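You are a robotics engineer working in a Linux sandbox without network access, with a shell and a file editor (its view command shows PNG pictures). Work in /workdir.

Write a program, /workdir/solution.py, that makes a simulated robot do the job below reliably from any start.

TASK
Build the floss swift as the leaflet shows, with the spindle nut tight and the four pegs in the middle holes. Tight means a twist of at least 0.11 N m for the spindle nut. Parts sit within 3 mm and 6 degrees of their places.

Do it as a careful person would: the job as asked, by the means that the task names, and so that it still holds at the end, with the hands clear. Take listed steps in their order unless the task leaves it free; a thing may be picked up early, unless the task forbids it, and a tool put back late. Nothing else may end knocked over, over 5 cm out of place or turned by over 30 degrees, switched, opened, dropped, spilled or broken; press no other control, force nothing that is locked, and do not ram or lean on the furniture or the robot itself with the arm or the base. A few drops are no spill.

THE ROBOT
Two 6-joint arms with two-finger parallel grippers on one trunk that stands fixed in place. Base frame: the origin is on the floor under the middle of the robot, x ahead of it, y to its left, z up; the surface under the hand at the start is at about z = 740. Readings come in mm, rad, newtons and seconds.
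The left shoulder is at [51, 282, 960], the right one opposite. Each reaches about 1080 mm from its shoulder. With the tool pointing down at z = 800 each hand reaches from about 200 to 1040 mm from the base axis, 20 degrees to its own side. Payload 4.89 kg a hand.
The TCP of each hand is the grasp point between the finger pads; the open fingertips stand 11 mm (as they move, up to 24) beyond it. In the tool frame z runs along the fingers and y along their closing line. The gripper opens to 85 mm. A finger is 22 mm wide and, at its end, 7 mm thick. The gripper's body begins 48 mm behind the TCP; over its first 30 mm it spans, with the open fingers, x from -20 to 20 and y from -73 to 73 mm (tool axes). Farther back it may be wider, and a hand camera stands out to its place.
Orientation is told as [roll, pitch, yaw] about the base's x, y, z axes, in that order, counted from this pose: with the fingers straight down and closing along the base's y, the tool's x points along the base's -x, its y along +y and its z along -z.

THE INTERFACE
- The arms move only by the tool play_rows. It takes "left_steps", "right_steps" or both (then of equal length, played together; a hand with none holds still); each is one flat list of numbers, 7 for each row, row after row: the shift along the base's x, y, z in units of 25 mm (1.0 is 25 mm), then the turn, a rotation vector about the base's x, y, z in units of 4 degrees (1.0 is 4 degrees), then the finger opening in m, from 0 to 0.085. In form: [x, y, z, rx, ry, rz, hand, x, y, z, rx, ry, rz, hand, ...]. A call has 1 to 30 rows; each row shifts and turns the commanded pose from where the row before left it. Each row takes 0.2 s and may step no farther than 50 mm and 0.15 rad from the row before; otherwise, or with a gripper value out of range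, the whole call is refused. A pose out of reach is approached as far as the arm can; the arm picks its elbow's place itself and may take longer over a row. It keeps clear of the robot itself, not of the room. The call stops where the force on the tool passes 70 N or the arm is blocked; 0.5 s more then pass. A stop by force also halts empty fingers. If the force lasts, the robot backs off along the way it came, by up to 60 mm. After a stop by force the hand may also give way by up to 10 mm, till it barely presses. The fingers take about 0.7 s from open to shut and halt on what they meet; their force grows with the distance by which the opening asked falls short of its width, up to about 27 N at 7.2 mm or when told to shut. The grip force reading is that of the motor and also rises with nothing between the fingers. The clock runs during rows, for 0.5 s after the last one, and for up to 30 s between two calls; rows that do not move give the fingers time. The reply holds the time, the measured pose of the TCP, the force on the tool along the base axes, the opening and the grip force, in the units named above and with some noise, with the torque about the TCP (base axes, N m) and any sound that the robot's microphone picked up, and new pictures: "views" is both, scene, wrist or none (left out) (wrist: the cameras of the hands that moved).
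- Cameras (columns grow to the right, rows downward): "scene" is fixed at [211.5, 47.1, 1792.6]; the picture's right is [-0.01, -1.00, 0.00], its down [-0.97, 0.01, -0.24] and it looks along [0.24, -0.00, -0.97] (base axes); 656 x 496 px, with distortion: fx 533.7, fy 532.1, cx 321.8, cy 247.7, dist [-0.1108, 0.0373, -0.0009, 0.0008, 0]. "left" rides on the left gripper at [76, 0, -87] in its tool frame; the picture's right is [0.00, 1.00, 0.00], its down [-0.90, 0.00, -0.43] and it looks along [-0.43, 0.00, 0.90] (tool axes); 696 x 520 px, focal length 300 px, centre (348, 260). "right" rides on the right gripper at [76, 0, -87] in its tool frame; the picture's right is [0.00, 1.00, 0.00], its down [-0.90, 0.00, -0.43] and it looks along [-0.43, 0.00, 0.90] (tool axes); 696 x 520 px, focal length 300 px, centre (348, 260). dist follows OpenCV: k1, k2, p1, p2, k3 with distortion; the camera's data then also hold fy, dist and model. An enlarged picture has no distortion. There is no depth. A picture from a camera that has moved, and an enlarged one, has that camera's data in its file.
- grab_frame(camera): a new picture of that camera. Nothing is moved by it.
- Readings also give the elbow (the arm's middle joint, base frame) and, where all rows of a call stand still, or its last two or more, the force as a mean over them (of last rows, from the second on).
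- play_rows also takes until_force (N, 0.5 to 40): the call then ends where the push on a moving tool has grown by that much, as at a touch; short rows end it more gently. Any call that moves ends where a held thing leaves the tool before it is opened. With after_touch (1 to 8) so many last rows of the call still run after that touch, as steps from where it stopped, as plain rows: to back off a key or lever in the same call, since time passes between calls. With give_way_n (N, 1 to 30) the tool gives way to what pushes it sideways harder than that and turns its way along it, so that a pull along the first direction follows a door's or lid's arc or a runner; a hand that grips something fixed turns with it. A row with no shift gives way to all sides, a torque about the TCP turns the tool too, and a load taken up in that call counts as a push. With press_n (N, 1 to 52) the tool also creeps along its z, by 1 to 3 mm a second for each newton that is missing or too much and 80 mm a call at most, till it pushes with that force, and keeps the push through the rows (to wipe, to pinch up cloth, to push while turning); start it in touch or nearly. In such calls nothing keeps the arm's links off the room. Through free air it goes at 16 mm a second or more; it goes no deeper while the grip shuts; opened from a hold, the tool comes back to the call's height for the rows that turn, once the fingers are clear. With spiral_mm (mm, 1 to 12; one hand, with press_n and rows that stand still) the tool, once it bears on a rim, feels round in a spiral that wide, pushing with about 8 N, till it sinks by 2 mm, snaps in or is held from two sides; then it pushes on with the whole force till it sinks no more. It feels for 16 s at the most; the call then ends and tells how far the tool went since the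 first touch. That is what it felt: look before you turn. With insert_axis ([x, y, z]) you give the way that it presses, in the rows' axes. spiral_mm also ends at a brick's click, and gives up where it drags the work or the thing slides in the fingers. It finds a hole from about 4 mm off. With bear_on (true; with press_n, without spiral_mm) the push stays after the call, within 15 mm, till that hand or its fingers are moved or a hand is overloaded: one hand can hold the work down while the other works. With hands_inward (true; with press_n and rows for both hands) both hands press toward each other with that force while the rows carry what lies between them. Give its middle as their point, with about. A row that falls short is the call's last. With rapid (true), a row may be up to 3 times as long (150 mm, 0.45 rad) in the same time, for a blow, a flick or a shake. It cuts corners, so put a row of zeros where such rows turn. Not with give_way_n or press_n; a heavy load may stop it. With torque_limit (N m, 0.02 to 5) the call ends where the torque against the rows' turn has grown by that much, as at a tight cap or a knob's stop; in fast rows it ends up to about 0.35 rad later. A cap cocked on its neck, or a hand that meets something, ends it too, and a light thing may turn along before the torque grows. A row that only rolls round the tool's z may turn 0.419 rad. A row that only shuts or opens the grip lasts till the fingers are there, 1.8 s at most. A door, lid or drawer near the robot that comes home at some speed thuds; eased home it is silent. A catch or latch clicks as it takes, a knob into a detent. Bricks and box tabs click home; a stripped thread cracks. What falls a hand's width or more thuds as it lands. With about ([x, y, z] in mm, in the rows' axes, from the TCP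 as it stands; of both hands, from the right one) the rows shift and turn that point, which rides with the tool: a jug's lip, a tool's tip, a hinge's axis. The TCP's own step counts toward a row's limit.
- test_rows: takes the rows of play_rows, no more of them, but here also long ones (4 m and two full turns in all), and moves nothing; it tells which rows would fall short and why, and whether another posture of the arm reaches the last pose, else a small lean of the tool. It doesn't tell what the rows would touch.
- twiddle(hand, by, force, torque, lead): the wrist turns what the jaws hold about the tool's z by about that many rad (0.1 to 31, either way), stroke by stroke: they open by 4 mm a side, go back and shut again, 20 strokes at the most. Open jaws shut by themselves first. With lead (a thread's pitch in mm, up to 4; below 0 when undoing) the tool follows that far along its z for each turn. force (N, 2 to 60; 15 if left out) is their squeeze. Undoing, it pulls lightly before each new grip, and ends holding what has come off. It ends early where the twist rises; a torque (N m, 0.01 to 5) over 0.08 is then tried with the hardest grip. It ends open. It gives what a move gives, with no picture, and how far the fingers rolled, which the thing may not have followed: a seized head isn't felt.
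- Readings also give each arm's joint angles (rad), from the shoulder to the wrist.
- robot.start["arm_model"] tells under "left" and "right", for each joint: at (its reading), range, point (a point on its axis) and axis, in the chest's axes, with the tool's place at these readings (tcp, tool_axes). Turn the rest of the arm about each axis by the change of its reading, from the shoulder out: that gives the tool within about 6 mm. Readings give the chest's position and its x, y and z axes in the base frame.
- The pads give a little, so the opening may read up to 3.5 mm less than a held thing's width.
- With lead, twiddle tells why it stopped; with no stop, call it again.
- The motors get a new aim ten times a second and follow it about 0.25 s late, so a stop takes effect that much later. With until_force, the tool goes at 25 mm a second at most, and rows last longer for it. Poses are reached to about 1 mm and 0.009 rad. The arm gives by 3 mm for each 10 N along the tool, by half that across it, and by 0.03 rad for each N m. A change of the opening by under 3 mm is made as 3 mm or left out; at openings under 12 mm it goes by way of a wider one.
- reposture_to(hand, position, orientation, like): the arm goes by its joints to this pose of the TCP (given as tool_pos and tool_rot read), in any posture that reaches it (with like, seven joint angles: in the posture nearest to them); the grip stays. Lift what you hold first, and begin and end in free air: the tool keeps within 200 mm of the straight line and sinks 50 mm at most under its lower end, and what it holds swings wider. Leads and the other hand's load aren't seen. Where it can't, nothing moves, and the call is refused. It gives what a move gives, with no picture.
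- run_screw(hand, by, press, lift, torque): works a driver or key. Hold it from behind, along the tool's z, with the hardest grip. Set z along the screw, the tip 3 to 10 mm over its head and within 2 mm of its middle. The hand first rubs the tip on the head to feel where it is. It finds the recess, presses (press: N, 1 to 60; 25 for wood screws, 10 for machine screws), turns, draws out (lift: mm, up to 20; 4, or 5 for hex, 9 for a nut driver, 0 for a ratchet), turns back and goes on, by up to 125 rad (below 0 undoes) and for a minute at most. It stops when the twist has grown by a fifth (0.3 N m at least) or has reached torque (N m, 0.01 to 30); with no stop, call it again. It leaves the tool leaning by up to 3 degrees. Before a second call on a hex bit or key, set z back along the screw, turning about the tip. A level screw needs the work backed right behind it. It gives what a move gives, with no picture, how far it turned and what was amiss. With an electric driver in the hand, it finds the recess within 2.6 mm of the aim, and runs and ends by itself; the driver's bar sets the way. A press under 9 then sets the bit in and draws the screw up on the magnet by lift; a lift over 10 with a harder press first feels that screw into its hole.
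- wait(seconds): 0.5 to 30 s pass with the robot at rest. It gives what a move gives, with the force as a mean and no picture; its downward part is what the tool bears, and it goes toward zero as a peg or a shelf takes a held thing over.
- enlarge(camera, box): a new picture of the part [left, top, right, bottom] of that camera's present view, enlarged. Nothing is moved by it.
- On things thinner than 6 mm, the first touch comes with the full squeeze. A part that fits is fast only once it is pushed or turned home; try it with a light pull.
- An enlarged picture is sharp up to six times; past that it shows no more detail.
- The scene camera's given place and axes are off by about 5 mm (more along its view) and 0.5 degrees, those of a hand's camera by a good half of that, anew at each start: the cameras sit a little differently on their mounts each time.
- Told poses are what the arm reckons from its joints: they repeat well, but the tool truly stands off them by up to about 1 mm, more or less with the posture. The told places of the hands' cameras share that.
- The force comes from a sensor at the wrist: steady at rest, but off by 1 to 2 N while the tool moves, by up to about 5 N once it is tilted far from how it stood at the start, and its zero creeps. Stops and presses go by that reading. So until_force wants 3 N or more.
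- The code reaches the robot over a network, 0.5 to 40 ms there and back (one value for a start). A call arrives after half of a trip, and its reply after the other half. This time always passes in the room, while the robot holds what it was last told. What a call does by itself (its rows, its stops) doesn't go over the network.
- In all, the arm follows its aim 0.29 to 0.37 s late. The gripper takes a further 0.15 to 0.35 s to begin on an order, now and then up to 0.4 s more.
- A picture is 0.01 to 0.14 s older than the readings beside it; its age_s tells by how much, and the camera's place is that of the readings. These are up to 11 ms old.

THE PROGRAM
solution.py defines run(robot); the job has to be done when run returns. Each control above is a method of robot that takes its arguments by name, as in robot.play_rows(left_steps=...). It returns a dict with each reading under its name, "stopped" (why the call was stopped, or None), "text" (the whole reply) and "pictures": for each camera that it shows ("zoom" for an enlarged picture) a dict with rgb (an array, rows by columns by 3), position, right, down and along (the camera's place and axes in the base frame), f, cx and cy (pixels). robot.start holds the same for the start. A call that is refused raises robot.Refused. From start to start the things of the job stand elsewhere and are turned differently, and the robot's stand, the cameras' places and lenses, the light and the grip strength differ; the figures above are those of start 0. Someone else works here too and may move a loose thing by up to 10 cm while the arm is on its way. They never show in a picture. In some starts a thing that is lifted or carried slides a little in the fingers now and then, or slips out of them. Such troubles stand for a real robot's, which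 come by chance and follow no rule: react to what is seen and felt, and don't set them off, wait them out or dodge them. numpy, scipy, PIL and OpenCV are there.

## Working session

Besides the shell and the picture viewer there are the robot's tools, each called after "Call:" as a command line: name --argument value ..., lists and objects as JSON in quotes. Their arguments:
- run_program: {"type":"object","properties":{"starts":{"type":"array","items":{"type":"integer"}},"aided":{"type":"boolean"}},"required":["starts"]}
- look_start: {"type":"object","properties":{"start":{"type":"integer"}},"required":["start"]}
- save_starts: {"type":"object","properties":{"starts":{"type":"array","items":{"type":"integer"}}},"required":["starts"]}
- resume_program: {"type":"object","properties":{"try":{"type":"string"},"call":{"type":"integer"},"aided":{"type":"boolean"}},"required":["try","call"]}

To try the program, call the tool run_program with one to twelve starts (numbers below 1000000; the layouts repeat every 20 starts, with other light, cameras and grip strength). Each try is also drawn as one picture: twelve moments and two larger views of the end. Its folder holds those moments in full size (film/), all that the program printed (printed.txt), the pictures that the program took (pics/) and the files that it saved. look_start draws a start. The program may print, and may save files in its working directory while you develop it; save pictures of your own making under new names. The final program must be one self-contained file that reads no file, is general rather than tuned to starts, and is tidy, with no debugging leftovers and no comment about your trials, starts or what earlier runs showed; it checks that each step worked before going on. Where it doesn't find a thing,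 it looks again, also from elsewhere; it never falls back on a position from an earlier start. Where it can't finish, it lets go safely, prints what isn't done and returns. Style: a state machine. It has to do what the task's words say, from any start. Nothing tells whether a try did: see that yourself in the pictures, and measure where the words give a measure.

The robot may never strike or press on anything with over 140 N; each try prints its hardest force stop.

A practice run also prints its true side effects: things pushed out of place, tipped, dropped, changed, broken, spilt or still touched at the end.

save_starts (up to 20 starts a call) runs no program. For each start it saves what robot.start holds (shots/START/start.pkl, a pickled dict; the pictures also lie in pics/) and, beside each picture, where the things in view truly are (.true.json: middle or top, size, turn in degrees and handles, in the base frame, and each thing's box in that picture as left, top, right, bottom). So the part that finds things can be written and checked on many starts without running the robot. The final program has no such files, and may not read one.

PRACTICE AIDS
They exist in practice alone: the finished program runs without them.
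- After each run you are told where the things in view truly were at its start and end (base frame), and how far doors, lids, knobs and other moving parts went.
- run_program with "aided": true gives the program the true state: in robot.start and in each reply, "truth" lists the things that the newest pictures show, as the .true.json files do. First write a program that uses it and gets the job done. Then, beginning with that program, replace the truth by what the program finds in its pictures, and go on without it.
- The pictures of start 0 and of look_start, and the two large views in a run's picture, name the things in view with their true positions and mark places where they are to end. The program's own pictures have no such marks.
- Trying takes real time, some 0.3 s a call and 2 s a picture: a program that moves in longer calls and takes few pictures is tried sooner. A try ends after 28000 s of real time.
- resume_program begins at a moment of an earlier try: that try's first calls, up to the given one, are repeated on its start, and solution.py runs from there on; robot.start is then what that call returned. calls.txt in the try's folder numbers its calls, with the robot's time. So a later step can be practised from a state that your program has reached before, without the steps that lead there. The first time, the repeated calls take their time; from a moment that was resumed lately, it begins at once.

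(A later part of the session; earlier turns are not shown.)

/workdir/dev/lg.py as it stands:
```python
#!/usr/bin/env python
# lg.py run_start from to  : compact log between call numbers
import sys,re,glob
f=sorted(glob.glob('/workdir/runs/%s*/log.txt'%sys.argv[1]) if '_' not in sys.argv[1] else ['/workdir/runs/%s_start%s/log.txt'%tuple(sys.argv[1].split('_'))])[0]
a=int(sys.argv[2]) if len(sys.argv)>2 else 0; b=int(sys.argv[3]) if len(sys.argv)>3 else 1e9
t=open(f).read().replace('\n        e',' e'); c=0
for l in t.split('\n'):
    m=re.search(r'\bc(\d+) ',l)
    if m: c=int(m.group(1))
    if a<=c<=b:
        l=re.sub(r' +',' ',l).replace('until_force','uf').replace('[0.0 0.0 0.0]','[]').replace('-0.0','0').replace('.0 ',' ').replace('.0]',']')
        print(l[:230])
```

```bash
cd /workdir; grep -E "^[A-Z]" runs/020_start5/log.txt | awk '{printf "%s; ", $0}' | sed 's/ wall / w/g' | cut -c1-3500; echo; dev/lg.py 020_5 150 215
```

```text
LOCATE (cross foot) c0 t0 w0; SURVEY (cross foot) c8 t4 w8; CHOOSE (cross foot) c12 t10 w19; APPROACH (cross foot) c13 t17 w23; PICK (cross foot) c19 t21 w27; ALIGN (cross foot) c24 t30 w37; THREAD (cross foot) c30 t36 w46; RELEASE (cross foot) c35 t48 w63; CHOOSE (hub) c38 t51 w66; APPROACH (hub) c39 t55 w68; PICK (hub) c45 t59 w73; ALIGN (hub) c50 t68 w82; THREAD (hub) c56 t76 w92; RELEASE (hub) c61 t86 w103; CHOOSE (lower washer) c64 t89 w106; APPROACH (lower washer) c64 t89 w106; PICK (lower washer) c70 t94 w113; ALIGN (lower washer) c75 t104 w123; THREAD (lower washer) c81 t110 w132; RELEASE (lower washer) c86 t118 w141; CHOOSE (lower arm) c89 t121 w144; APPROACH (lower arm) c90 t124 w146; PICK (lower arm) c96 t128 w150; ALIGN (lower arm) c101 t137 w159; THREAD (lower arm) c107 t145 w169; RELEASE (lower arm) c112 t152 w178; CHOOSE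 (upper arm) c115 t155 w182; APPROACH (upper arm) c115 t155 w182; PICK (upper arm) c121 t160 w187; ALIGN (upper arm) c126 t169 w197; THREAD (upper arm) c132 t177 w208; RELEASE (upper arm) c137 t185 w219; CHOOSE (upper washer) c140 t187 w221; APPROACH (upper washer) c141 t191 w223; PICK (upper washer) c147 t195 w230; ALIGN (upper washer) c152 t205 w240; THREAD (upper washer) c158 t212 w248; RELEASE (upper washer) c163 t218 w255; CHOOSE (spindle nut) c166 t221 w258; APPROACH (spindle nut) c166 t221 w258; PICK (spindle nut) c172 t229 w266; ALIGN (spindle nut) c177 t239 w275; THREAD (spindle nut) c184 t249 w290; START_NUT (spindle nut) c188 t254 w298; SCREW (spindle nut) c191 t261 w325; TIGHTEN (spindle nut) c234 t354 w581; RELEASE (spindle nut) c243 t364 w625; CHOOSE (first peg) c246 t368 w630; TRUE_UP (first peg) c246 t368 w630; SETBACK the spindle foot is not where it was expected; RECOVER (first peg) c248 t370 w632; SURVEY (first peg) c249 t372 w633; CHOOSE (first peg) c253 t375 w638; TRUE_UP (first peg) c253 t375 w638; SETBACK the spindle foot is not where it was expected; RECOVER (first peg) c255 t379 w641; SURVEY (first peg) c256 t380 w642; CHOOSE (first peg) c259 t382 w646; TRUE_UP (first peg) c259 t382 w646; SETBACK the spindle foot is not where it was expected; RECOVER (first peg) c261 t386 w649; SURVEY (first peg) c262 t388 w650; CHOOSE (first peg) c265 t390 w654; TRUE_UP (first peg) c265 t390 w654; SETBACK the spindle foot is not where it was expected; RECOVER (first peg) c267 t394 w657; SURVEY (first peg) c268 t395 w658; CHOOSE (first peg) c271 t397 w662; TRUE_UP (first peg) c271 t397 w662; SETBACK the spindle foot is not where it was expected; RECOVER (first peg) c273 t401 w665; SURVEY (first peg) c274 t402 w666; CHOOSE (first peg) c277 t404 w670; TRUE_UP (first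 peg) c277 t404 w670; SETBACK the spindle foot is not where it was expected; RECOVER (first peg) c279 t408 w673; SURVEY (first peg) c280 t409 w674; CHOOSE (first peg) c283 t411 w678; TRUE_UP (first peg) c283 t411 w678; SETBACK the spindle foot is not where it was expected; RECOVER (first peg) c285 t415 w681; SURVEY (first peg) c286 t416 w682; CHOOSE (first peg) c289 t418 w686; TRUE_UP (first peg) c289 t418 w686; SETBACK the spindle foot is not where it was expected; RECOVER (first peg) c291 t422 w690; GIVE_UP (first peg) c291 t422 w690; END t422 w690; 

 c150 t201.3 r n6 [670.7 -175 781.7] [-0.1 -0.3 -0.4] F [0 -0.2 0.2] Tz 0.05 o 52 g 0.1 uf e [0.4 0 0] [-0.1 -0.3 -0.4]
 c151 t203.3 r n1 [670.5 -175 781.7] [0.3 -0.3 -0.4] F [0 0.2 0.9] Tz 0.05 o 30.1 g 25.6 e [0.2 0 0] [0.3 -0.3 -0.4]
 c152 t205 r n5 [670.3 -175.3 806.1] [0.3 -0.3 -0.4] F [0.2 0.1 -0.4] Tz 0.00 o 30.1 g 26 e [0 -0.3 -0.6] [0.3 -0.3 -0.4]
ALIGN (upper washer) c152 t205 wall 240
 choice None 0.05s
 choice ('cost 0 room 5.0', '[600.8 99.3 842.8]', 'yaw 0 pitch 0 open 43') 0.02s
 c154 t210 r n21 [617.4 98.9 867.2] [0.2 -0.8 -0.4] F [0.8 -0.1 -0.6] Tz 0.03 o 30.1 g 25.8 e [0.6 -0.4 -0.9] [0.3 -0.2 -0.5]
 m28 washer v [155] merit 0.79 seen 74 [617.3 99 846.1] tilt [-0.1 -0.3] up yaw -0.1 d [0 0 -0.1] err [0.3 0 0.1] 0.08s
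 m29 spindle foot v [155, 156] merit 0.67 seen 161 [600.9 100.5 757.5] tilt [0 0.1] up yaw 90.1 d [0.2 1.3 0] err [0.9 0.5 -0.5] 0.14s
 choice None 0.04s
 choice ('cost 0 room 5.0', '[601.1 100.4 842.8]', 'yaw 0 pitch 0 open 43') 0.02s
 c158 t211.7 r n3 [601.5 99.6 867.3] [0.2 -0.8 -0.4] F [0.8 0.1 0.6] Tz 0.03 o 30.1 g 26 e [0.4 -0.8 -0.8] [-0.1 -0.3 -0.2]
THREAD (upper washer) c158 t212 wall 248
 c159 t213.2 r n4 [601.1 100.8 859.4] [0.2 -0.8 -0.4] F [1.1 -0.3 0.6] Tz 0.04 o 30.1 g 26.1 uf e [0 0.4 0.3] [-0.1 -0.3 -0.2]
 c160 t214.3 r n2 [601.3 100.5 856.9] [0.7 -0.3 -0.4] F [-0.2 0.1 0.5] Tz 0.03 o 30.1 g 25.7 uf e [0.2 0.1 -0.2] [0.4 0.2 -0.2]
 c161 t215.6 r n3 [601.4 100.4 852.1] [0.2 -0.3 0.1] F [0.4 -0.1 0.2] Tz 0.03 o 30.1 g 25.9 uf e [0.3 0 0] [-0.1 0.2 0.3]
 c162 t216.9 r n3 [600.8 100.3 848.5] [0.2 -0.3 0.1] F [0.6 -0.4 -0.1] Tz 0.04 o 30.1 g 26.2 uf e [-0.3 -0.1 -0.1] [-0.1 0.2 0.3]
 c163 t218.2 r n3 [600.6 100.1 842.7] [0.2 -0.8 -0.4] F [0.1 0.2 0.1] Tz 0.03 o 30.1 g 26 uf e [-0.5 -0.3 -0.1] [-0.1 -0.3 -0.2]
RELEASE (upper washer) c163 t218 wall 255
 c164 t219.5 r n1 [600.6 100.1 842.7] [0.2 -0.8 -0.4] F [0 0.2 0.3] Tz 0.03 o 42.9 g 0.1 e [-0.5 -0.3 -0.1] [-0.1 -0.3 -0.2]
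 c165 t220.8 r n3 [600.8 100 870.1] [0.2 -0.8 -0.4] F [-0.3 -0.7 -0.8] Tz 0.01 o 42.9 g 0 e [-0.3 -0.4 0.3] [-0.1 -0.3 -0.2]
 m30 washer v [166] merit 0.81 seen 76 [600.5 100.1 820.8] tilt [-0.1 0.2] up yaw 88.7 d [-0.4 -0.4 0.8] err [-0.5 0.1 0.8] 0.04s
CHOOSE (spindle nut) c166 t221 wall 258
APPROACH (spindle nut) c166 t221 wall 258
 c167 t223.8 r n11 [494.4 -232.9 815.9] [0.1 -0.5 -0.4] F [0.4 0 0.6] Tz 0.04 o 48 g 0.1 e [-0.5 -0.4 1.1] [0.1 -0.5 -0.4]
 m31 spindle nut v [168] merit 0.72 seen 68 [455 -276.8 751.8] tilt [53.4 -0.7] up yaw -0.5 d [0.1 0.6 1.4] err [0 0.2 0.8] 0.22s
 choice ('cost 1.9 room 5.0', '[454.8 -292.5 764.8]', 'yaw -90 pitch 49 open 47') 0.03s
 c170 t229 r n21 [455.1 -291.8 803.9] [-0.3 49.4 -91.2] F [-1.9 0.5 -0.2] Tz -0.17 o 48 g 0.1 e [0.3 0.7 1.1] [-0.6 0.2 -0.2]
 m32 spindle nut v [168, 171] merit 0.74 seen 126 [455.2 -277.3 750.6] tilt [53.2 -0.8] up yaw -0.6 d [0.1 -0.4 -1.2] err [0.2 -0.3 -0.4] 0.45s
 choice ('cost 1.9 room 5.0', '[454.9 -292.9 763.6]', 'yaw -90 pitch 49 open 47') 0.02s
PICK (spindle nut) c172 t229 wall 266
 c173 t231.5 r n6 [455 -292.3 795] [-0.3 49.5 -91.2] F [-2.1 1.5 -0.2] Tz -0.19 o 48 g 0.1 e [0.1 0.6 1.4] [-0.5 0.2 -0.1]
 c174 t233.6 r n7 [455.1 -292.8 777.6] [-0.3 50 -91.2] F [-2 1.8 -0.5] Tz -0.17 o 48 g 0 uf e [0.2 0.1 0] [0 0.2 -0.1]
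 c175 t235.5 r n6 [454.9 -292.6 763.8] [0.5 50 -90.6] F [-2.1 1.6 -0.1] Tz -0.18 o 48 g 0 uf e [0 0.3 0.2] [0 -0.3 -0.1]
 c176 t237.7 r n1 [454.9 -292.7 763.9] [0.5 50 -90.6] F [-2 1.7 0.2] Tz -0.20 o 25.3 g 25.7 e [0 0.2 0.3] [0 -0.3 -0.1]
 c177 t239.4 r n5 [454.9 -292.7 788.4] [0.5 50 -90.6] F [-2.2 1.2 -1.6] Tz -0.21 o 25.3 g 25.8 e [0 0.2 -0.2] [0 -0.3 -0.1]
ALIGN (spindle nut) c177 t239 wall 275
 choice ('cost 1.1 room 5.0', '[599.5 100.4 856.4]', 'yaw 0 pitch -3 open 38') 0.02s
 c179 t246.1 r n30 [615.7 100.5 874.8] [0.3 -3.3 -0.2] F [0.2 -0.2 0.1] Tz 0.02 o 25.3 g 26.2 
 c180 t247.4 r n3 [615.4 100.4 871.9] [0.3 -3.3 -0.2] F [0.8 -0.7 -0.6] Tz 0.02 o 25.3 g 25.1 e [-0.1 0 0] [0 -0.1 0]
 m33 spindle nut v [181] merit 0.70 seen 47 [617.8 100.5 850.7] tilt [0 -2.1] up yaw 90.1 d [0.9 0 -0.9] err [1.8 0.5 -1.3] 0.06s
 m34 spindle foot v [181, 182] merit 0.65 seen 162 [600.6 100.4 757.8] tilt [0 0.1] up yaw 90.1 d [-0.2 -0.1 0.3] err [0.6 0.4 -0.2] 0.13s
 choice ('cost 0.1 room 5.0', '[599.1 100.3 857.6]', 'yaw 0 pitch -1 open 38') 0.01s
 c184 t249 r n3 [599.1 100.5 871.5] [0.3 -1.1 -0.2] F [0.7 0.2 -0.3] Tz 0.02 o 25.3 g 25.2 e [0 0.2 -0.4] [0 0.1 0.1]
THREAD (spindle nut) c184 t249 wall 290
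 c185 t250.5 r n4 [598.9 100.4 865.7] [0.3 -1.1 -0.2] F [0.6 -0.4 -0.3] Tz 0.02 o 25.3 g 25.7 uf e [-0.2 0.1 0.6] [0 0.1 0.1]
 c186 t251.6 r n2 [599 100.2 862.6] [0.3 -1.1 -0.2] F [0.9 -0.4 -0.2] Tz 0.02 o 25.3 g 25.8 uf e [-0.1 -0.1 -0.5] [0 0.1 0.1]
 c187 t252.7 r n2 [599.7 100 862.4] [0.3 -1.6 -0.7] F [0 -0.1 -0.8] Tz 0.02 o 25.3 g 25.7 uf e [0.6 -0.3 0.6] [0 -0.4 -0.4]
 c188 t254.1 r n3 [598.9 100.8 857.4] [0.4 -1.1 -0.2] F [0.7 -0.2 0.8] Tz 0.06 o 25.3 g 25.8 uf e [-0.2 0.5 -0.2] [0.1 0.1 0.1]
START_NUT (spindle nut) c188 t254 wall 298
 c189 t258 r n16 [599.9 102.1 857.2] [0.5 -1.1 -114.6] F [-2.9 -1.1 4.8] Tz 0.04 o 25.3 g 26.1 e [-1.3 0.3 0.4] [0 -0.2 0.3]
 c190 t259.1 r n2 [599.9 102.1 857.2] [0.5 -1.1 -114.7] F [-2.8 -1.5 4.5] Tz 0.04 o 25.3 g 25.7 e [-1.3 0.3 -0.4] [0 -0.2 0.2]
 c191 t260.8 r n1 [599.7 102.1 857.1] [0.6 -1.2 -114.7] F [0.6 -0.6 0.3] Tz 0.01 o 37.1 g 0.1 e [-1.5 0.3 -0.5] [-0.1 -0.3 0.2]
SCREW (spindle nut) c191 t261 wall 325
 c192 t261.7 r n1 [599.7 102.1 857.2] [0.6 -1.2 -114.7] F [0.6 -0.6 0.4] Tz 0.01 o 37.1 g 0 e [-1.5 0.3 -0.4] [-0.1 -0.3 0.2]
 c193 t262.8 r n2 [600.9 100.9 856.1] [0 0.1 -114.7] F [0.1 -0.4 -0.2] Tz 0.03 o 37.1 g 0 e [0.2 0.5 -1.2] [0.1 0 0.2]
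 c194 t266.3 r n14 [601 100.9 856] [0.3 -0.1 -168.5] F [-0.5 0.3 0.2] Tz 0.03 o 37.1 g 0 e [0.3 0.6 -1.3] [-0.3 0.1 0.2]
 c195 t267.8 r n1 [601 101.1 856.2] [0.3 -0.1 -168.4] F [0.1 0.9 0.8] Tz 0.03 o 25.6 g 25.1 e [0.3 0.8 -1.1] [-0.3 0.1 0.3]
 c196 t268.9 r n2 [601 101.1 856.2] [0.3 -0.1 -168.4] F [-0.1 0.2 2.7] Tz 0.03 o 25.6 g 25.4 e [0.3 0.8 -0.1] [-0.3 0.1 0.3]
 c197 t272.8 r n14 [601 101.6 855.3] [0.4 0.4 -123.2] F [1.1 2.4 3.7] Tz 0.06 o 25.6 g 25.5 torque_limit e [0.3 1.2 -0.2] [0.1 -0.6 0.6]
 c198 t273.9 r n2 [601 101.5 855.3] [0.3 0.4 -123.4] F [0.6 2.9 1.8] Tz 0.06 o 25.6 g 26.2 e [0.3 1.1 -1.2] [0.2 -0.5 0.4]
 c199 t275.2 r n1 [600.8 100.7 854.4] [0.3 0.4 -123.4] F [0.2 -0.4 -0.2] Tz 0.03 o 37.1 g 0 e [0.1 0.3 -2.1] [0.2 -0.5 0.4]
 c200 t276.3 r n2 [600.9 100.7 854.4] [0.3 0.4 -123.4] F [0.4 -0.2 -0.5] Tz 0.02 o 37.1 g 0.1 e [0.2 0.3 -2.1] [0.2 -0.5 0.4]
 c201 t279.8 r n14 [600.7 100.8 854.3] [0.4 0 -168.5] F [-0.6 -0.2 0.2] Tz 0.02 o 37.1 g 0.1 e [0 0.5 -2.2] [-0.4 -0.1 0.2]
 c202 t281.3 r n1 [600.8 100.7 854.4] [0.4 0.1 -168.4] F [-0.5 -0.3 0.6] Tz 0.02 o 25.6 g 25.7 e [0.1 0.4 -2.1] [-0.4 -0.1 0.3]
 c203 t282.4 r n2 [600.8 100.7 854.4] [0.4 0.1 -168.4] F [-0.7 -0.4 2.7] Tz 0.01 o 25.6 g 25.7 e [0.1 0.4 -1.1] [-0.4 -0.1 0.3]
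 c204 t287.9 r n14 [600.6 101.4 853.7] [0.4 0.1 -123.7] F [0.4 0.1 3.4] Tz 0.05 o 25.6 g 25.3 torque_limit e [-0.1 1 -0.9] [-0.1 -0.4 0.1]
 c205 t289 r n2 [600.6 101.4 853.7] [0.4 0.1 -123.8] F [0.5 0 3.3] Tz 0.05 o 25.6 g 25.7 e [-0.1 1 -1.9] [-0.1 -0.4 0]
 c206 t290.3 r n1 [600.4 101.2 853.4] [0.4 0.1 -123.9] F [0.2 -0.3 0.3] Tz 0.02 o 37.1 g 0.1 e [-0.3 0.8 -2.2] [-0.1 -0.4 -0.1]
 c207 t293.8 r n14 [600.5 101.3 853.4] [0.4 0.1 -168.7] F [0.6 -0.6 -0.1] Tz 0.03 o 37.1 g 0 e [-0.2 1 -2.2] [-0.4 -0.2 -0.1]
 c208 t295.1 r n1 [600.6 101.3 853.5] [0.4 0.1 -168.6] F [0.5 -0.8 0.6] Tz 0.04 o 25.6 g 26 e [-0.1 1 -2.1] [-0.4 -0.2 0]
 c209 t296.2 r n2 [600.6 101.3 853.5] [0.4 0.1 -168.6] F [0.5 -0.7 2.9] Tz 0.04 o 25.6 g 25.7 e [-0.1 1 -1.1] [-0.4 -0.2 0]
 c210 t300.6 r n14 [600.4 101.1 852.6] [0.4 0.1 -123.7] F [-0.4 -1 5.4] Tz 0.05 o 25.6 g 25.3 torque_limit e [-0.3 0.7 -1.1] [-0.1 -0.4 0.1]
 c211 t301.8 r n2 [600.4 101.1 852.6] [0.4 0.1 -123.7] F [0 -0.6 3.6] Tz 0.04 o 25.6 g 26 e [-0.3 0.7 -2.1] [-0.1 -0.4 0.1]
 c212 t303.1 r n1 [600.6 101.2 851.6] [0.4 0.1 -123.8] F [0.3 -0.1 0] Tz 0.03 o 38.1 g 0.1 e [-0.1 0.8 -3.1] [-0.1 -0.4 0]
 c213 t306.6 r n14 [600.6 101.2 851.8] [0.4 0 -168.3] F [0.2 0.1 0.3] Tz 0.01 o 38.1 g 0 e [-0.1 0.9 -2.9] [-0.4 -0.1 0.3]
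 c214 t307.9 r n1 [600.6 101.1 851.8] [0.4 0 -168.3] F [0.3 0 0.4] Tz 0.01 o 25.6 g 26.1 e [-0.1 0.8 -2.9] [-0.4 -0.1 0.3]
 c215 t309.1 r n2 [600.6 101.1 851.8] [0.3 0.1 -168.3] F [-0.1 -0.2 2.9] Tz 0.01 o 25.6 g 25.4 e [-0.1 0.8 -1.9] [-0.3 -0.2 0.3]
```

View /workdir/runs/020_start0/film.png

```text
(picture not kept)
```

```bash
cd /workdir; dev/lg.py 020_5 222 262; for s in 0 1; do echo; grep -E "m[0-9]+ spindle foot" runs/020_start$s/log.txt | awk '{printf "%s:%s/%s ", $1,$(NF>0?0:0)?"":"",""; for(i=1;i<=NF;i++) if($i=="merit") printf "%s/%s; ", $(i+1), $(i+3)}'; done
```

```text
 c222 t326.5 r n14 [600.5 100.9 850] [0.3 0.2 -123.4] F [-1 -0.3 5] Tz 0.05 o 25.6 g 25.8 torque_limit e [-0.2 0.5 -2] [0 -0.3 0.4]
 c223 t327.6 r n2 [600.5 100.9 850] [0.3 0.2 -123.6] F [-0.5 0 3.3] Tz 0.05 o 25.6 g 25.6 e [-0.2 0.5 -3] [0 -0.4 0.2]
 c224 t329.1 r n1 [600.6 100.9 848.9] [0.3 0.2 -123.6] F [0.8 -0.1 0.8] Tz 0.05 o 38.1 g 0.1 e [-0.1 0.5 -4.1] [0 -0.4 0.2]
 c225 t332.6 r n14 [600.7 100.9 849] [0 0.1 -168.4] F [0 -0.3 0.5] Tz 0.04 o 38.1 g 0 e [0 0.6 -4] [0 -0.1 0.3]
 c226 t333.9 r n1 [600.7 100.8 849.1] [0 0.1 -168.3] F [-0.1 -0.4 0.7] Tz 0.04 o 25.3 g 26.2 e [0 0.5 -3.9] [0 -0.1 0.4]
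 c227 t335 r n2 [600.7 100.8 849.1] [0 0.1 -168.3] F [-1.1 -1.2 7] Tz 0.04 o 25.3 g 25.9 e [0 0.5 -0.4] [0 -0.1 0.4]
 c228 t341.9 r n29 [600.8 100.8 848.1] [0.2 0.2 -123.4] F [-1.5 -1.1 6.1] Tz 0.06 o 25.3 g 26.3 torque_limit e [0.1 0.4 -0.5] [0 -0.2 0.4]
 c229 t343 r n2 [600.8 100.7 848.4] [0.2 0.1 -123.7] F [0.1 -0.1 0] Tz 0.04 o 25.3 g 25.6 e [0.1 0.3 -3.7] [0 -0.3 0.1]
 c230 t344.3 r n1 [600.7 100.8 849.4] [0.2 0.1 -123.7] F [0.5 -0.2 -0.2] Tz 0.02 o 38.1 g 0.1 e [0 0.4 -2.7] [0 -0.3 0.1]
 c231 t347.8 r n14 [600.7 100.8 849.2] [0.4 0 -168.4] F [0.3 0.3 0.5] Tz 0.04 o 38.1 g 0 e [0 0.5 -2.9] [-0.4 -0.1 0.3]
 c232 t349.1 r n1 [600.7 100.8 849.3] [0.4 0 -168.4] F [0 0.5 0.4] Tz 0.05 o 25.3 g 25.9 e [0 0.5 -2.8] [-0.4 -0.1 0.3]
 c233 t350.2 r n2 [600.8 100.8 849.3] [0.4 0.1 -168.4] F [-1.6 -0.9 8.2] Tz 0.05 o 25.3 g 26.3 e [0.1 0.5 0.7] [-0.4 -0.2 0.3]
 c234 t353.7 r n29 [600.8 100.4 848.6] [0.3 0.1 48.8] F [-0.2 0.1 0.6] Tz 05 o 25.3 g 25.7 torque_limit STOP row 15
TIGHTEN (spindle nut) c234 t354 wall 581
 c235 t354.8 r n2 [600.8 100.4 848.5] [0.3 0 49.5] F [-2 -1.8 10] Tz 03 o 25.3 g 26.1 e [0 0 4.9] [0.1 -0.1 0.7]
 c236 t355.9 r n2 [600.9 100.8 848.1] [0.2 -0.2 46.3] F [-1.7 -1.7 9.4] Tz 0.15 o 25.6 g 25.7 e [0.1 0.4 4.5] [0.2 -0.3 1.5]
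 c237 t357 r n2 [601.3 101 847.4] [0.3 -0.2 41.9] F [-0.4 -0.3 7.3] Tz 0.14 o 25.3 g 25.9 e [0.5 0.6 3.8] [0.2 -0.3 1.1]
 c238 t358.1 r n2 [601.6 101.2 847] [0.2 -0.4 38] F [1.7 1.4 6] Tz 0.09 o 25.3 g 25.7 e [0.8 0.8 3.4] [0.2 -0.5 1.3]
 c239 t359.2 r n2 [601.3 101.1 846.7] [0.2 0.1 34] F [0.5 -1.3 5.9] Tz 0.19 o 25.3 g 26 e [0.5 0.7 3.1] [0 0 1.3]
 c240 t360.3 r n2 [601.5 101.1 846.7] [0.1 -0.1 30.2] F [1.6 -1 6] Tz 0.21 o 24.8 g 25.7 e [0.7 0.8 3.1] [0 -0.3 1.5]
 c241 t361.4 r n2 [601.4 101.1 846.7] [0.1 -0.1 26.3] F [1.4 -1.1 5.5] Tz 0.23 o 24.8 g 26.3 e [0.6 0.8 3.1] [-0.1 -0.3 1.6]
 c242 t362.5 r n2 [601.3 101.2 846.6] [0.2 -0.1 22.1] F [-1 0.6 6.1] Tz 0.24 o 24.8 g 25.6 e [0.5 0.9 3] [0 -0.2 1.4]
 c243 t364.5 r n2 [601.4 100.8 848.6] [0.2 0.1 21.6] F [-0.1 0 0.8] Tz 0.02 o 24.8 g 26 e [0.6 0.5 0] [-0.1 0 0.9]
RELEASE (spindle nut) c243 t364 wall 625
 c244 t366.8 r n1 [600.6 100.9 848.8] [0.2 0.1 21.6] F [0.3 0.3 0.3] Tz 0.02 o 38.1 g 0 e [-0.2 0.6 0.2] [-0.1 0 0.9]
 c245 t368.1 r n3 [600.6 100.9 876.1] [0.2 0.1 21.6] F [0.1 0 0.4] Tz 0.03 o 38.1 g 0.1 e [-0.2 0.6 0.4] [-0.1 0 0.9]
 m35 spindle nut v [246] merit 0.70 seen 56 [600 100.4 831.7] tilt [0.4 0.2] up yaw 90.1 d [-0.7 0 0.9] err [0 0.4 0.7] 0.04s
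CHOOSE (first peg) c246 t368 wall 630
TRUE_UP (first peg) c246 t368 wall 630
 c247 t370.3 r n4 [615.5 45.4 952.6] [-0.1 -0.1 0.9] F [-0.1 0.5 -0.2] Tz 0.02 o 85.1 g 0 e [-0.1 0 -0.2] [-0.1 -0.1 0.9]
 m36 spindle foot v [248] merit 0.49 seen 84 [600 100 757.6] tilt [0 0.1] up yaw 90.3 d [-0.7 -0.4 -0.2] err [0 0 -0.4] 0.08s
SETBACK the spindle foot is not where it was expected
RECOVER (first peg) c248 t370 wall 632
 c249 t371.5 r n2 [615.5 45.4 952.6] [-0.1 -0.1 0.9] F [-0.2 0.6 -0.4] Tz 0.01 o 85.1 g 0.1 e [-0.1 0 -0.2] [-0.1 -0.1 0.9]
SURVEY (first peg) c249 t372 wall 633
 c250 t373.4 l n6 [560 320.2 1019.5] [0.1 0.1 -0.3] F [0.7 0.1 0] Tz 0.00 o 85.1 g 0.2 e [-0.3 0.4 -0.5] [0.1 0.1 -0.3]
 c251 t375.4 r n6 [560.2 -119.7 1019.9] [-0.1 -0.2 0.9] F [0.6 -0.2 -0.1] Tz 0.02 o 85.1 g 0 e [-0.1 0.5 -0.1] [-0.1 -0.2 0.9]
 m37 spindle foot v [252, 253] merit 0.54 seen 178 [600.5 99.9 757.6] tilt [0 0.1] up yaw 90.5 d [-0.2 -0.4 -0.2] err [0.5 -0.1 -0.4] 0.16s
 search v [252, 253] 1 0.6s
 m38 arm v [252, 253] merit 0.95 seen 513 [600.8 100.1 809.8] tilt [-0.1 0.1] up yaw 89.1 d [0.1 -0.3 0] err [-0.2 0.1 -0.2] 0.42s
 search v [252, 253] 4 0.8s peg[565 -95 792]0 peg[685 -95 791]1 peg[505 -95 794]0 peg[625 -95 791]0
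CHOOSE (first peg) c253 t375 wall 638
TRUE_UP (first peg) c253 t375 wall 638
 c254 t379.2 r n6 [615.8 46 952.8] [-0.2 -0.1 1] F [0.3 -0.6 -0.4] Tz 0.02 o 85.1 g 0 e [0.2 0.6 0] [-0.2 -0.1 1]
 m39 spindle foot v [255] merit 0.50 seen 82 [600.2 100.3 757.7] tilt [0 0.1] up yaw 90.4 d [-0.5 -0.1 -0.1] err [0.2 0.3 -0.3] 0.09s
SETBACK the spindle foot is not where it was expected
RECOVER (first peg) c255 t379 wall 641
 c256 t380.4 r n2 [615.9 45.8 952.8] [-0.1 -0.1 0.9] F [0.5 -0.6 -0.4] Tz 0.02 o 85.1 g 0 e [0.3 0.4 0] [-0.1 -0.1 0.9]
SURVEY (first peg) c256 t380 wall 642
 c257 t382.4 r n6 [560.5 -119.4 1019.8] [-0.1 -0.2 0.9] F [-0.8 0.4 -0.1] Tz 0.01 o 85.1 g 0 e [0.2 0.8 -0.2] [-0.1 -0.2 0.9]
 m40 spindle foot v [258, 259] merit 0.55 seen 178 [600.4 99.9 757.7] tilt [0 0.1] up yaw 90.5 d [-0.2 -0.5 -0.1] err [0.4 -0.1 -0.3] 0.17s
 search v [258, 259] 1 0.6s
 m41 arm v [258, 259] merit 0.95 seen 513 [600.7 100 809.8] tilt [0 0.1] up yaw 89.1 d [0 -0.4 0] err [-0.3 0 -0.2] 0.49s
 search v [258, 259] 4 0.8s peg[565 -95 792]0 peg[685 -95 791]1 peg[626 -95 790]0 peg[505 -95 794]0
CHOOSE (first peg) c259 t382 wall 646
TRUE_UP (first peg) c259 t382 wall 646
 c260 t386.4 r n6 [615.2 45.6 953] [-0.2 -0.1 1] F [-0.2 0.2 0.5] Tz 0.03 o 85.1 g 0.1 e [-0.4 0.2 0.2] [-0.2 -0.1 1]
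 m42 spindle foot v [261] merit 0.53 seen 83 [600 100.2 757.7] tilt [0 0.1] up yaw 90.5 d [-0.7 -0.2 -0.2] err [0 0.2 -0.3] 0.09s
SETBACK the spindle foot is not where it was expected
RECOVER (first peg) c261 t386 wall 649
 c262 t387.6 r n2 [615.2 45.6 952.7] [-0.1 -0.1 0.9] F [-0.1 0 0.4] Tz 0.02 o 85.1 g 0 e [-0.4 0.2 -0.1] [-0.1 -0.1 0.9]
SURVEY (first peg) c262 t388 wall 650

m4:/ 0.88/350; m9:/ 0.93/358; m14:/ 0.87/308; m19:/ 0.84/175; m29:/ 0.74/168; m34:/ 0.75/134; m36:/ 0.55/80; m38:/ 0.60/82; m57:/ 0.68/175; m69:/ 0.58/82; m73:/ 0.70/176; m81:/ 0.59/83; m85:/ 0.72/176; m93:/ 0.59/82; m97:/ 0.70/177; m104:/ 0.71/176; m110:/ 0.63/83; m116:/ 0.61/83; 
m4:/ 0.88/357; m9:/ 0.91/361; m15:/ 0.84/306; m20:/ 0.86/166; m30:/ 0.70/165; m36:/ 0.73/160; m38:/ 0.62/82; m63:/ 0.49/121; m66:/ 0.54/119; m69:/ 0.58/120; m72:/ 0.51/119; m75:/ 0.56/119; m78:/ 0.50/119; m81:/ 0.51/151; 
```

```bash
cd /workdir; grep -nE "^(TIGHTEN|TRUE_UP|INSERT|SETBACK|INSPECT)" runs/020_start0/log.txt | awk '{printf "%s; ", $0}' | sed 's/ wall / w/g'; echo; grep -nE "^(TIGHTEN|TRUE_UP|INSERT|SETBACK|INSPECT)" runs/020_start1/log.txt | awk '{printf "%s; ", $0}' | sed 's/ wall / w/g'
```

```text
444:TIGHTEN (spindle nut) c238 t348 w594; 460:TRUE_UP (first peg) c245 t354 w613; 514:INSERT_PEG (first peg) c274 t389 w652; 562:INSERT_PEG (second peg) c301 t415 w683; 610:INSERT_PEG (third peg) c328 t441 w712; 622:SETBACK the peg missed its hole; 648:INSERT_PEG (third peg) c348 t464 w747; 696:INSERT_PEG (fourth peg) c375 t493 w783; 715:INSPECT (None) c385 t502 w798; 722:SETBACK the second peg is not seated; 766:INSERT_PEG (second peg) c412 t528 w829; 785:INSPECT (None) c422 t537 w845; 792:SETBACK the second peg is not seated; 836:INSERT_PEG (second peg) c449 t562 w879; 855:INSPECT (None) c459 t572 w894;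 862:SETBACK the second peg is not seated; 906:INSERT_PEG (second peg) c486 t596 w932; 918:SETBACK the peg missed its hole; 944:INSERT_PEG (second peg) c506 t618 w966; 963:INSPECT (None) c516 t628 w981; 972:TRUE_UP (None) c522 t629 w986; 
446:TIGHTEN (spindle nut) c240 t358 w593; 468:TRUE_UP (first peg) c250 t367 w622; 503:INSERT_PEG (first peg) c269 t389 w645; 551:INSERT_PEG (second peg) c296 t414 w676; 599:INSERT_PEG (third peg) c323 t440 w711; 647:INSERT_PEG (fourth peg) c350 t469 w749; 659:SETBACK the peg missed its hole; 682:SETBACK the peg is not seen in the hand; 705:SETBACK the peg is not seen in the hand; 727:SETBACK the peg is not seen in the hand; 750:SETBACK the peg is not seen in the hand; 772:SETBACK the peg is not seen in the hand; 795:SETBACK the peg is not seen in the hand; 822:INSERT_PEG (fourth peg) c436 t599 w987; 832:SETBACK the arm is not where it was expected; 
```

```bash
cd /workdir; dev/lg.py 020_0 236 264 | sed 's/ e \[.*//' ; echo ...; dev/lg.py 020_0 268 284; echo ...; dev/lg.py 020_0 322 334 | sed 's/ e \[.*//'; echo ...; dev/lg.py 020_0 385 389
```

```text
 c236 t342.2 r n1 [501.9 100.6 849.5] [0.2 0 -163.7] F [1.5 0.4 1] Tz 03 o 25.2 g 26.8
 c237 t343.3 r n2 [501.9 100.6 849.5] [0.2 0 -163.7] F [-0.3 -1.1 9.3] Tz 02 o 25.2 g 27
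 c238 t347.5 r n29 [500.8 100 849] [0 0.1 59.9] F [-0.2 -0.5 0.4] Tz -0.15 o 24.8 g 27.5 torque_limit STOP row 15
TIGHTEN (spindle nut) c238 t348 wall 594
 c239 t348.6 r n2 [500.9 100 849] [0 0 60.2] F [-1.9 -2.1 11] Tz 08 o 24.8 g 26.6
 c240 t349.6 r n2 [500.9 100.1 848.7] [-0.1 -0.1 56.9] F [-0.6 -1.4 11.1] Tz 0.15 o 25.2 g 27
 c241 t350.7 r n2 [501.1 99.9 848.5] [0.1 0 52.6] F [-1.1 -2 10.7] Tz 0.17 o 25.2 g 27.2
 c242 t351.8 r n2 [501.2 100 848.5] [0.2 0.1 52.3] F [0.9 0.4 0.7] Tz 0.02 o 25.2 g 27.1
RELEASE (spindle nut) c242 t352 wall 609
 c243 t353.1 r n1 [500.8 100.3 849.5] [0.2 0.1 52.3] F [0.3 0.2 0.1] Tz 02 o 38.2 g 0
 c244 t354.4 r n3 [500.7 100.1 875] [0.2 0.1 52.3] F [0.8 0.2 0] Tz 03 o 38.2 g 0
 m35 spindle nut v [245] merit 0.70 seen 56 [501.1 100.7 831.9] tilt [0.2 0.1] up yaw 89.9 d [-0.5 0.5 1.4] err [0.1 0.7 0.9] 0.04s
CHOOSE (first peg) c245 t354 wall 613
TRUE_UP (first peg) c245 t354 wall 613
 c246 t356.7 r n8 [517.2 45.5 951.9] [-0.3 -0.1 0.4] F [-0.1 0.3 0.5] Tz 02 o 85.3 g 0.1
 m36 spindle foot v [247] merit 0.55 seen 80 [502.2 100.9 757.6] tilt [0 0] up yaw 93.7 d [0.7 0.7 0] err [1.2 0.9 -0.4] 0.07s
 m37 arm v [247] merit 0.94 seen 254 [502.1 100.7 810.2] tilt [0.1 -0.2] up yaw 92.6 d [-0.1 -0.3 0.6] err [1.1 0.7 0.2] 0.17s
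 choice ('cost 0 room 5.0', '[607 105.7 828.6]', 'yaw 2 pitch 0 open 52') 0.03s
 c249 t358.7 r n5 [607.3 106.5 858] [0 -0.3 3.2] F [0.3 -0.2 0.5] Tz 02 o 52.6 g 0.1
 c250 t360.8 r n7 [607.2 105.2 842.6] [0.1 0.2 2.6] F [0.7 -0.1 -0.2] Tz 02 o 52.6 g 0.1 uf
 c251 t362.6 r n6 [607.3 105.3 828.9] [0 -0.3 2.6] F [0.6 -0.9 0.6] Tz 0.00 o 52.6 g 0 uf
 c252 t364.1 r n1 [607.3 105.2 828.9] [0 -0.3 2.7] F [1.1 -0.7 0.3] Tz 0.00 o 29.9 g 26.5
 c253 t365 r n1 [607.3 108.1 828.8] [0 -0.3 4.1] F [0.3 -1.2 0.2] Tz 01 o 29.9 g 26.9
 c254 t366.3 r n1 [607.3 108.2 828.8] [0 -0.3 4.1] F [0.5 -1.4 0.2] Tz 02 o 52.6 g 0.1
 c255 t368.1 r n6 [607.1 107.9 910.8] [0 -0.3 4.1] F [0.9 0.8 0] Tz 04 o 52.6 g 0.1
 c256 t369.6 r n4 [517.1 45.6 952.5] [-0.2 -0.2 0.2] F [1.1 0.1 -0.2] Tz 02 o 85.3 g 0
 m38 spindle foot v [257] merit 0.60 seen 82 [502.2 100.8 757.6] tilt [0 0] up yaw 93.8 d [0 -0.1 0] err [1.2 0.8 -0.4] 0.09s
 m39 arm v [257] merit 0.93 seen 254 [502.1 100.6 810] tilt [0.1 -0.2] up yaw 93.3 d [-0.1 -0.2 0.4] err [1.1 0.6 0] 0.15s
CHOOSE (first peg) c257 t370 wall 631
APPROACH (first peg) c257 t370 wall 631
 c258 t372 r n4 [506.4 -50.2 883.2] [-0.2 0 0.2] F [0.4 0.1 -0.1] Tz 02 o 40.3 g 0
 m40 peg v [259] merit 0.77 seen 80 [465.4 -94.3 792.6] tilt [-0.2 -0.5] up yaw 0 d [-0.7 0.4 0.1] err [0.4 0.7 2.6] 0.05s
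 choice ('cost 0 room 5.0', '[465.1 -94.2 832.8]', 'yaw 0 pitch 0 open 40') 0.04s
 c261 t373.4 r n3 [465.4 -94.8 871] [-0.2 0 0.2] F [0.2 -0.2 0.4] Tz 03 o 40.3 g 0.1
 m41 peg v [259, 262] merit 0.83 seen 162 [465.7 -94.9 790.5] tilt [0 -0.4] up yaw 1.3 d [0.4 -0.5 -2.1] err [0.7 0.1 0.5] 0.10s
 choice ('cost 0 room 5.0', '[465.5 -94.9 830.7]', 'yaw 0 pitch 0 open 40') 0.03s
PICK (first peg) c263 t373 wall 635
 c264 t374.6 r n2 [465.2 -95.7 860.9] [-0.2 0 0.2] F [1.5 0.1 0.2] Tz 01 o 40.3 g 0
...
 c268 t381.8 r n5 [466 -95.2 855.7] [-0.2 0 0.2] F [0.8 -0.3 -0.7] Tz 03 o 18.7 g 26.5 e [0.5 -0.3 0] [-0.2 0 0.2]
ALIGN (first peg) c268 t382 wall 643
 choice ('cost 0.2 room 5.0', '[496.9 198.5 885.8]', 'yaw 2 pitch 0 open 31') 0.02s
 c270 t387.7 r n26 [512.9 199.1 910.2] [-0.2 0.2 2.5] F [0.7 0.4 0.2] Tz 03 o 18.7 g 26.8 e [0 0 -0.1] [-0.1 -0.2 0.4]
 m42 peg v [271] merit 0.82 seen 85 [511.9 199.3 870.6] tilt [0.7 -0.4] up yaw 3.7 d [-0.5 0.4 1] err [-0.1 0.3 0.6] 0.08s
 m43 arm v [271, 272] merit 0.95 seen 365 [501.9 100.3 810.3] tilt [0.1 -0.1] up yaw 93.2 d [-0.3 -0.5 0.7] err [0.9 0.3 0.3] 0.10s
 choice ('cost 0.2 room 5.0', '[497.6 198.3 885]', 'yaw 2 pitch 0 open 31') 0.01s
 c274 t389.2 r n3 [497.9 198.3 910] [-1 0.2 2.5] F [0.7 0.9 -0.3] Tz 02 o 18.7 g 26.7 e [0.3 0 -0.3] [-0.1 -0.5 0.5]
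INSERT_PEG (first peg) c274 t389 wall 652
 c275 t390.7 r n4 [497.9 198.5 902] [-1 1 1.7] F [0.6 0 -1.1] Tz 02 o 18.7 g 26.4 uf e [0.3 0.2 0.5] [-0.1 0.3 -0.3]
 c276 t391.8 r n2 [497.7 197.9 900] [-1 0.5 2.2] F [1.5 0.1 0.1] Tz 02 o 18.7 g 26.8 uf e [0.1 -0.4 0] [-0.2 -0.1 0.2]
 c277 t392.9 r n2 [497.5 198.1 898.6] [-0.7 0.8 1.8] F [1.2 0 -0.2] Tz 03 o 18.7 g 27.4 uf e [-0.1 -0.2 -0.1] [0.2 0.2 -0.2]
 c278 t394.3 r n4 [497.3 198.6 890.8] [-0.7 0.8 1.8] F [-0.1 0.2 0.4] Tz 03 o 18.7 g 26.9 uf e [-0.3 0.3 0.3] [0.2 0.2 -0.2]
 m44 arm v [279, 280] merit 0.94 seen 304 [502 100.6 810.2] tilt [0.1 -0.4] up yaw 93.5 d [0.1 0.3 -0.1] err [0 0.6 0.2] 0.06s
 c281 t395.7 r n3 [497.3 198.8 885.5] [-1.2 0.3 2.3] F [0.7 0.5 0.3] Tz 02 o 18.7 g 26.8 uf e [-0.3 0.5 0.5] [-0.3 -0.3 0.3]
RELEASE (first peg) c281 t396 wall 662
 c282 t397.2 r n1 [497.3 198.8 885.5] [-1.2 0.3 2.3] F [0.6 0.5 0.6] Tz 02 o 32.4 g 0 e [-0.3 0.5 0.5] [-0.3 -0.3 0.3]
 c283 t398.7 r n4 [497.4 198.5 920.9] [-1.2 0.3 2.3] F [0.1 -0.1 -0.8] Tz 03 o 32.4 g 0 e [-0.2 0.2 -0.3] [-0.3 -0.3 0.3]
 m45 peg v [284] merit 0.82 seen 82 [496 198.1 844.8] tilt [-0.1 -0.7] up yaw 93.2 d [-0.3 0 0.9] err [0 0.1 1.8] 0.04s
CHOOSE (second peg) c284 t399 wall 667
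APPROACH (second peg) c284 t399 wall 667
...
 c322 t435.5 r n5 [405.6 -94.7 854.9] [-0.3 -0.2 -0.1] F [0.4 0.4 -1.3] Tz 05 o 18.7 g 26.8
ALIGN (third peg) c322 t436 wall 706
 choice ('cost 1.7 room 5.0', '[404.1 94.4 884.6]', 'yaw -87 pitch 0 open 31') 0.01s
 c324 t439.2 r n15 [404.8 78 908.6] [-0.4 0.3 -87.8] F [0.5 0.4 -0.1] Tz 04 o 18.7 g 27
 m54 peg v [325] merit 0.82 seen 86 [404.5 79.1 869.8] tilt [-0.1 0.2] up yaw -86.4 d [0 0.7 0.7] err [0.5 0.1 0.8] 0.07s
 m55 arm v [325, 326] merit 0.95 seen 321 [501.7 100.5 810.1] tilt [0 -0.1] dn yaw -175.8 d [-0.5 -0.3 0.5] err [0.7 -0.5 0.1] 0.09s
 choice ('cost 0.9 room 5.0', '[404 92.1 883.7]', 'yaw -87 pitch 0 open 31') 0.01s
 c328 t440.7 r n3 [403.7 92.1 908.8] [-0.4 0.3 -87.2] F [0.7 -0.3 -0.4] Tz 04 o 18.7 g 26.2
INSERT_PEG (third peg) c328 t441 wall 712
 c329 t442.2 r n4 [403.9 91.8 900] [0.1 0.2 -87.2] F [0.6 0.3 0] Tz 03 o 18.7 g 26.8 uf
 c330 t443.2 r n2 [404.3 91.9 899.2] [-0.4 0.3 -86.8] F [0.6 0.1 0.5] Tz 03 o 18.7 g 26.8 uf
 c331 t444.3 r n2 [404 92.6 897.3] [-0.1 0.6 -87.2] F [0.4 1 -1] Tz 01 o 18.7 g 26.9 uf
 c332 t445.8 r n4 [404.1 91.9 889.2] [-0.2 0.6 -87.2] F [0.4 -0.2 0.8] Tz 02 o 18.7 g 27.4 uf
 m56 arm v [333, 334] merit 0.94 seen 281 [501.5 100.3 811] tilt [0.2 -4.6] dn yaw -175.9 d [-0.2 -0.2 0.8] err [0.5 0.3 0] 0.06s
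...
CHOOSE (None) c385 t502 wall 798
INSPECT (None) c385 t502 wall 798
 c386 t505.3 r n13 [517.5 45.8 953.2] [0.3 -0.1 -0.1] F [0.5 0.2 0.1] Tz 04 o 85.3 g 0 e [0.2 0 0.3] [0.3 -0.1 -0.1]
 m69 spindle foot v [387] merit 0.58 seen 82 [502.4 100.9 757.9] tilt [0 0] up yaw 93.7 d [0 0.1 0] err [1.4 0.9 -0.1] 0.12s
 m70 arm v [387] merit 0.93 seen 207 [502.3 100.9 810.2] tilt [0.1 -0.1] up yaw 93.9 d [0 0.1 0.3] err [0.3 -0.1 0.2] 0.20s
 m71 peg v [388] merit 0.83 seen 85 [495.1 197.1 845.8] tilt [0.9 -0.5] up yaw 94 d [-0.5 -1.5 1.9] err [0.1 -0.9 2.8] 0.05s
 m72 peg v [389] merit 0.82 seen 82 [508.2 3.7 846.4] tilt [-0.2 -0.7] up yaw 93.8 d [-0.7 0.6 2.8] err [0.2 0.7 3.4] 0.04s
SETBACK the second peg is not seated
RECOVER (second peg) c389 t505 wall 803
```

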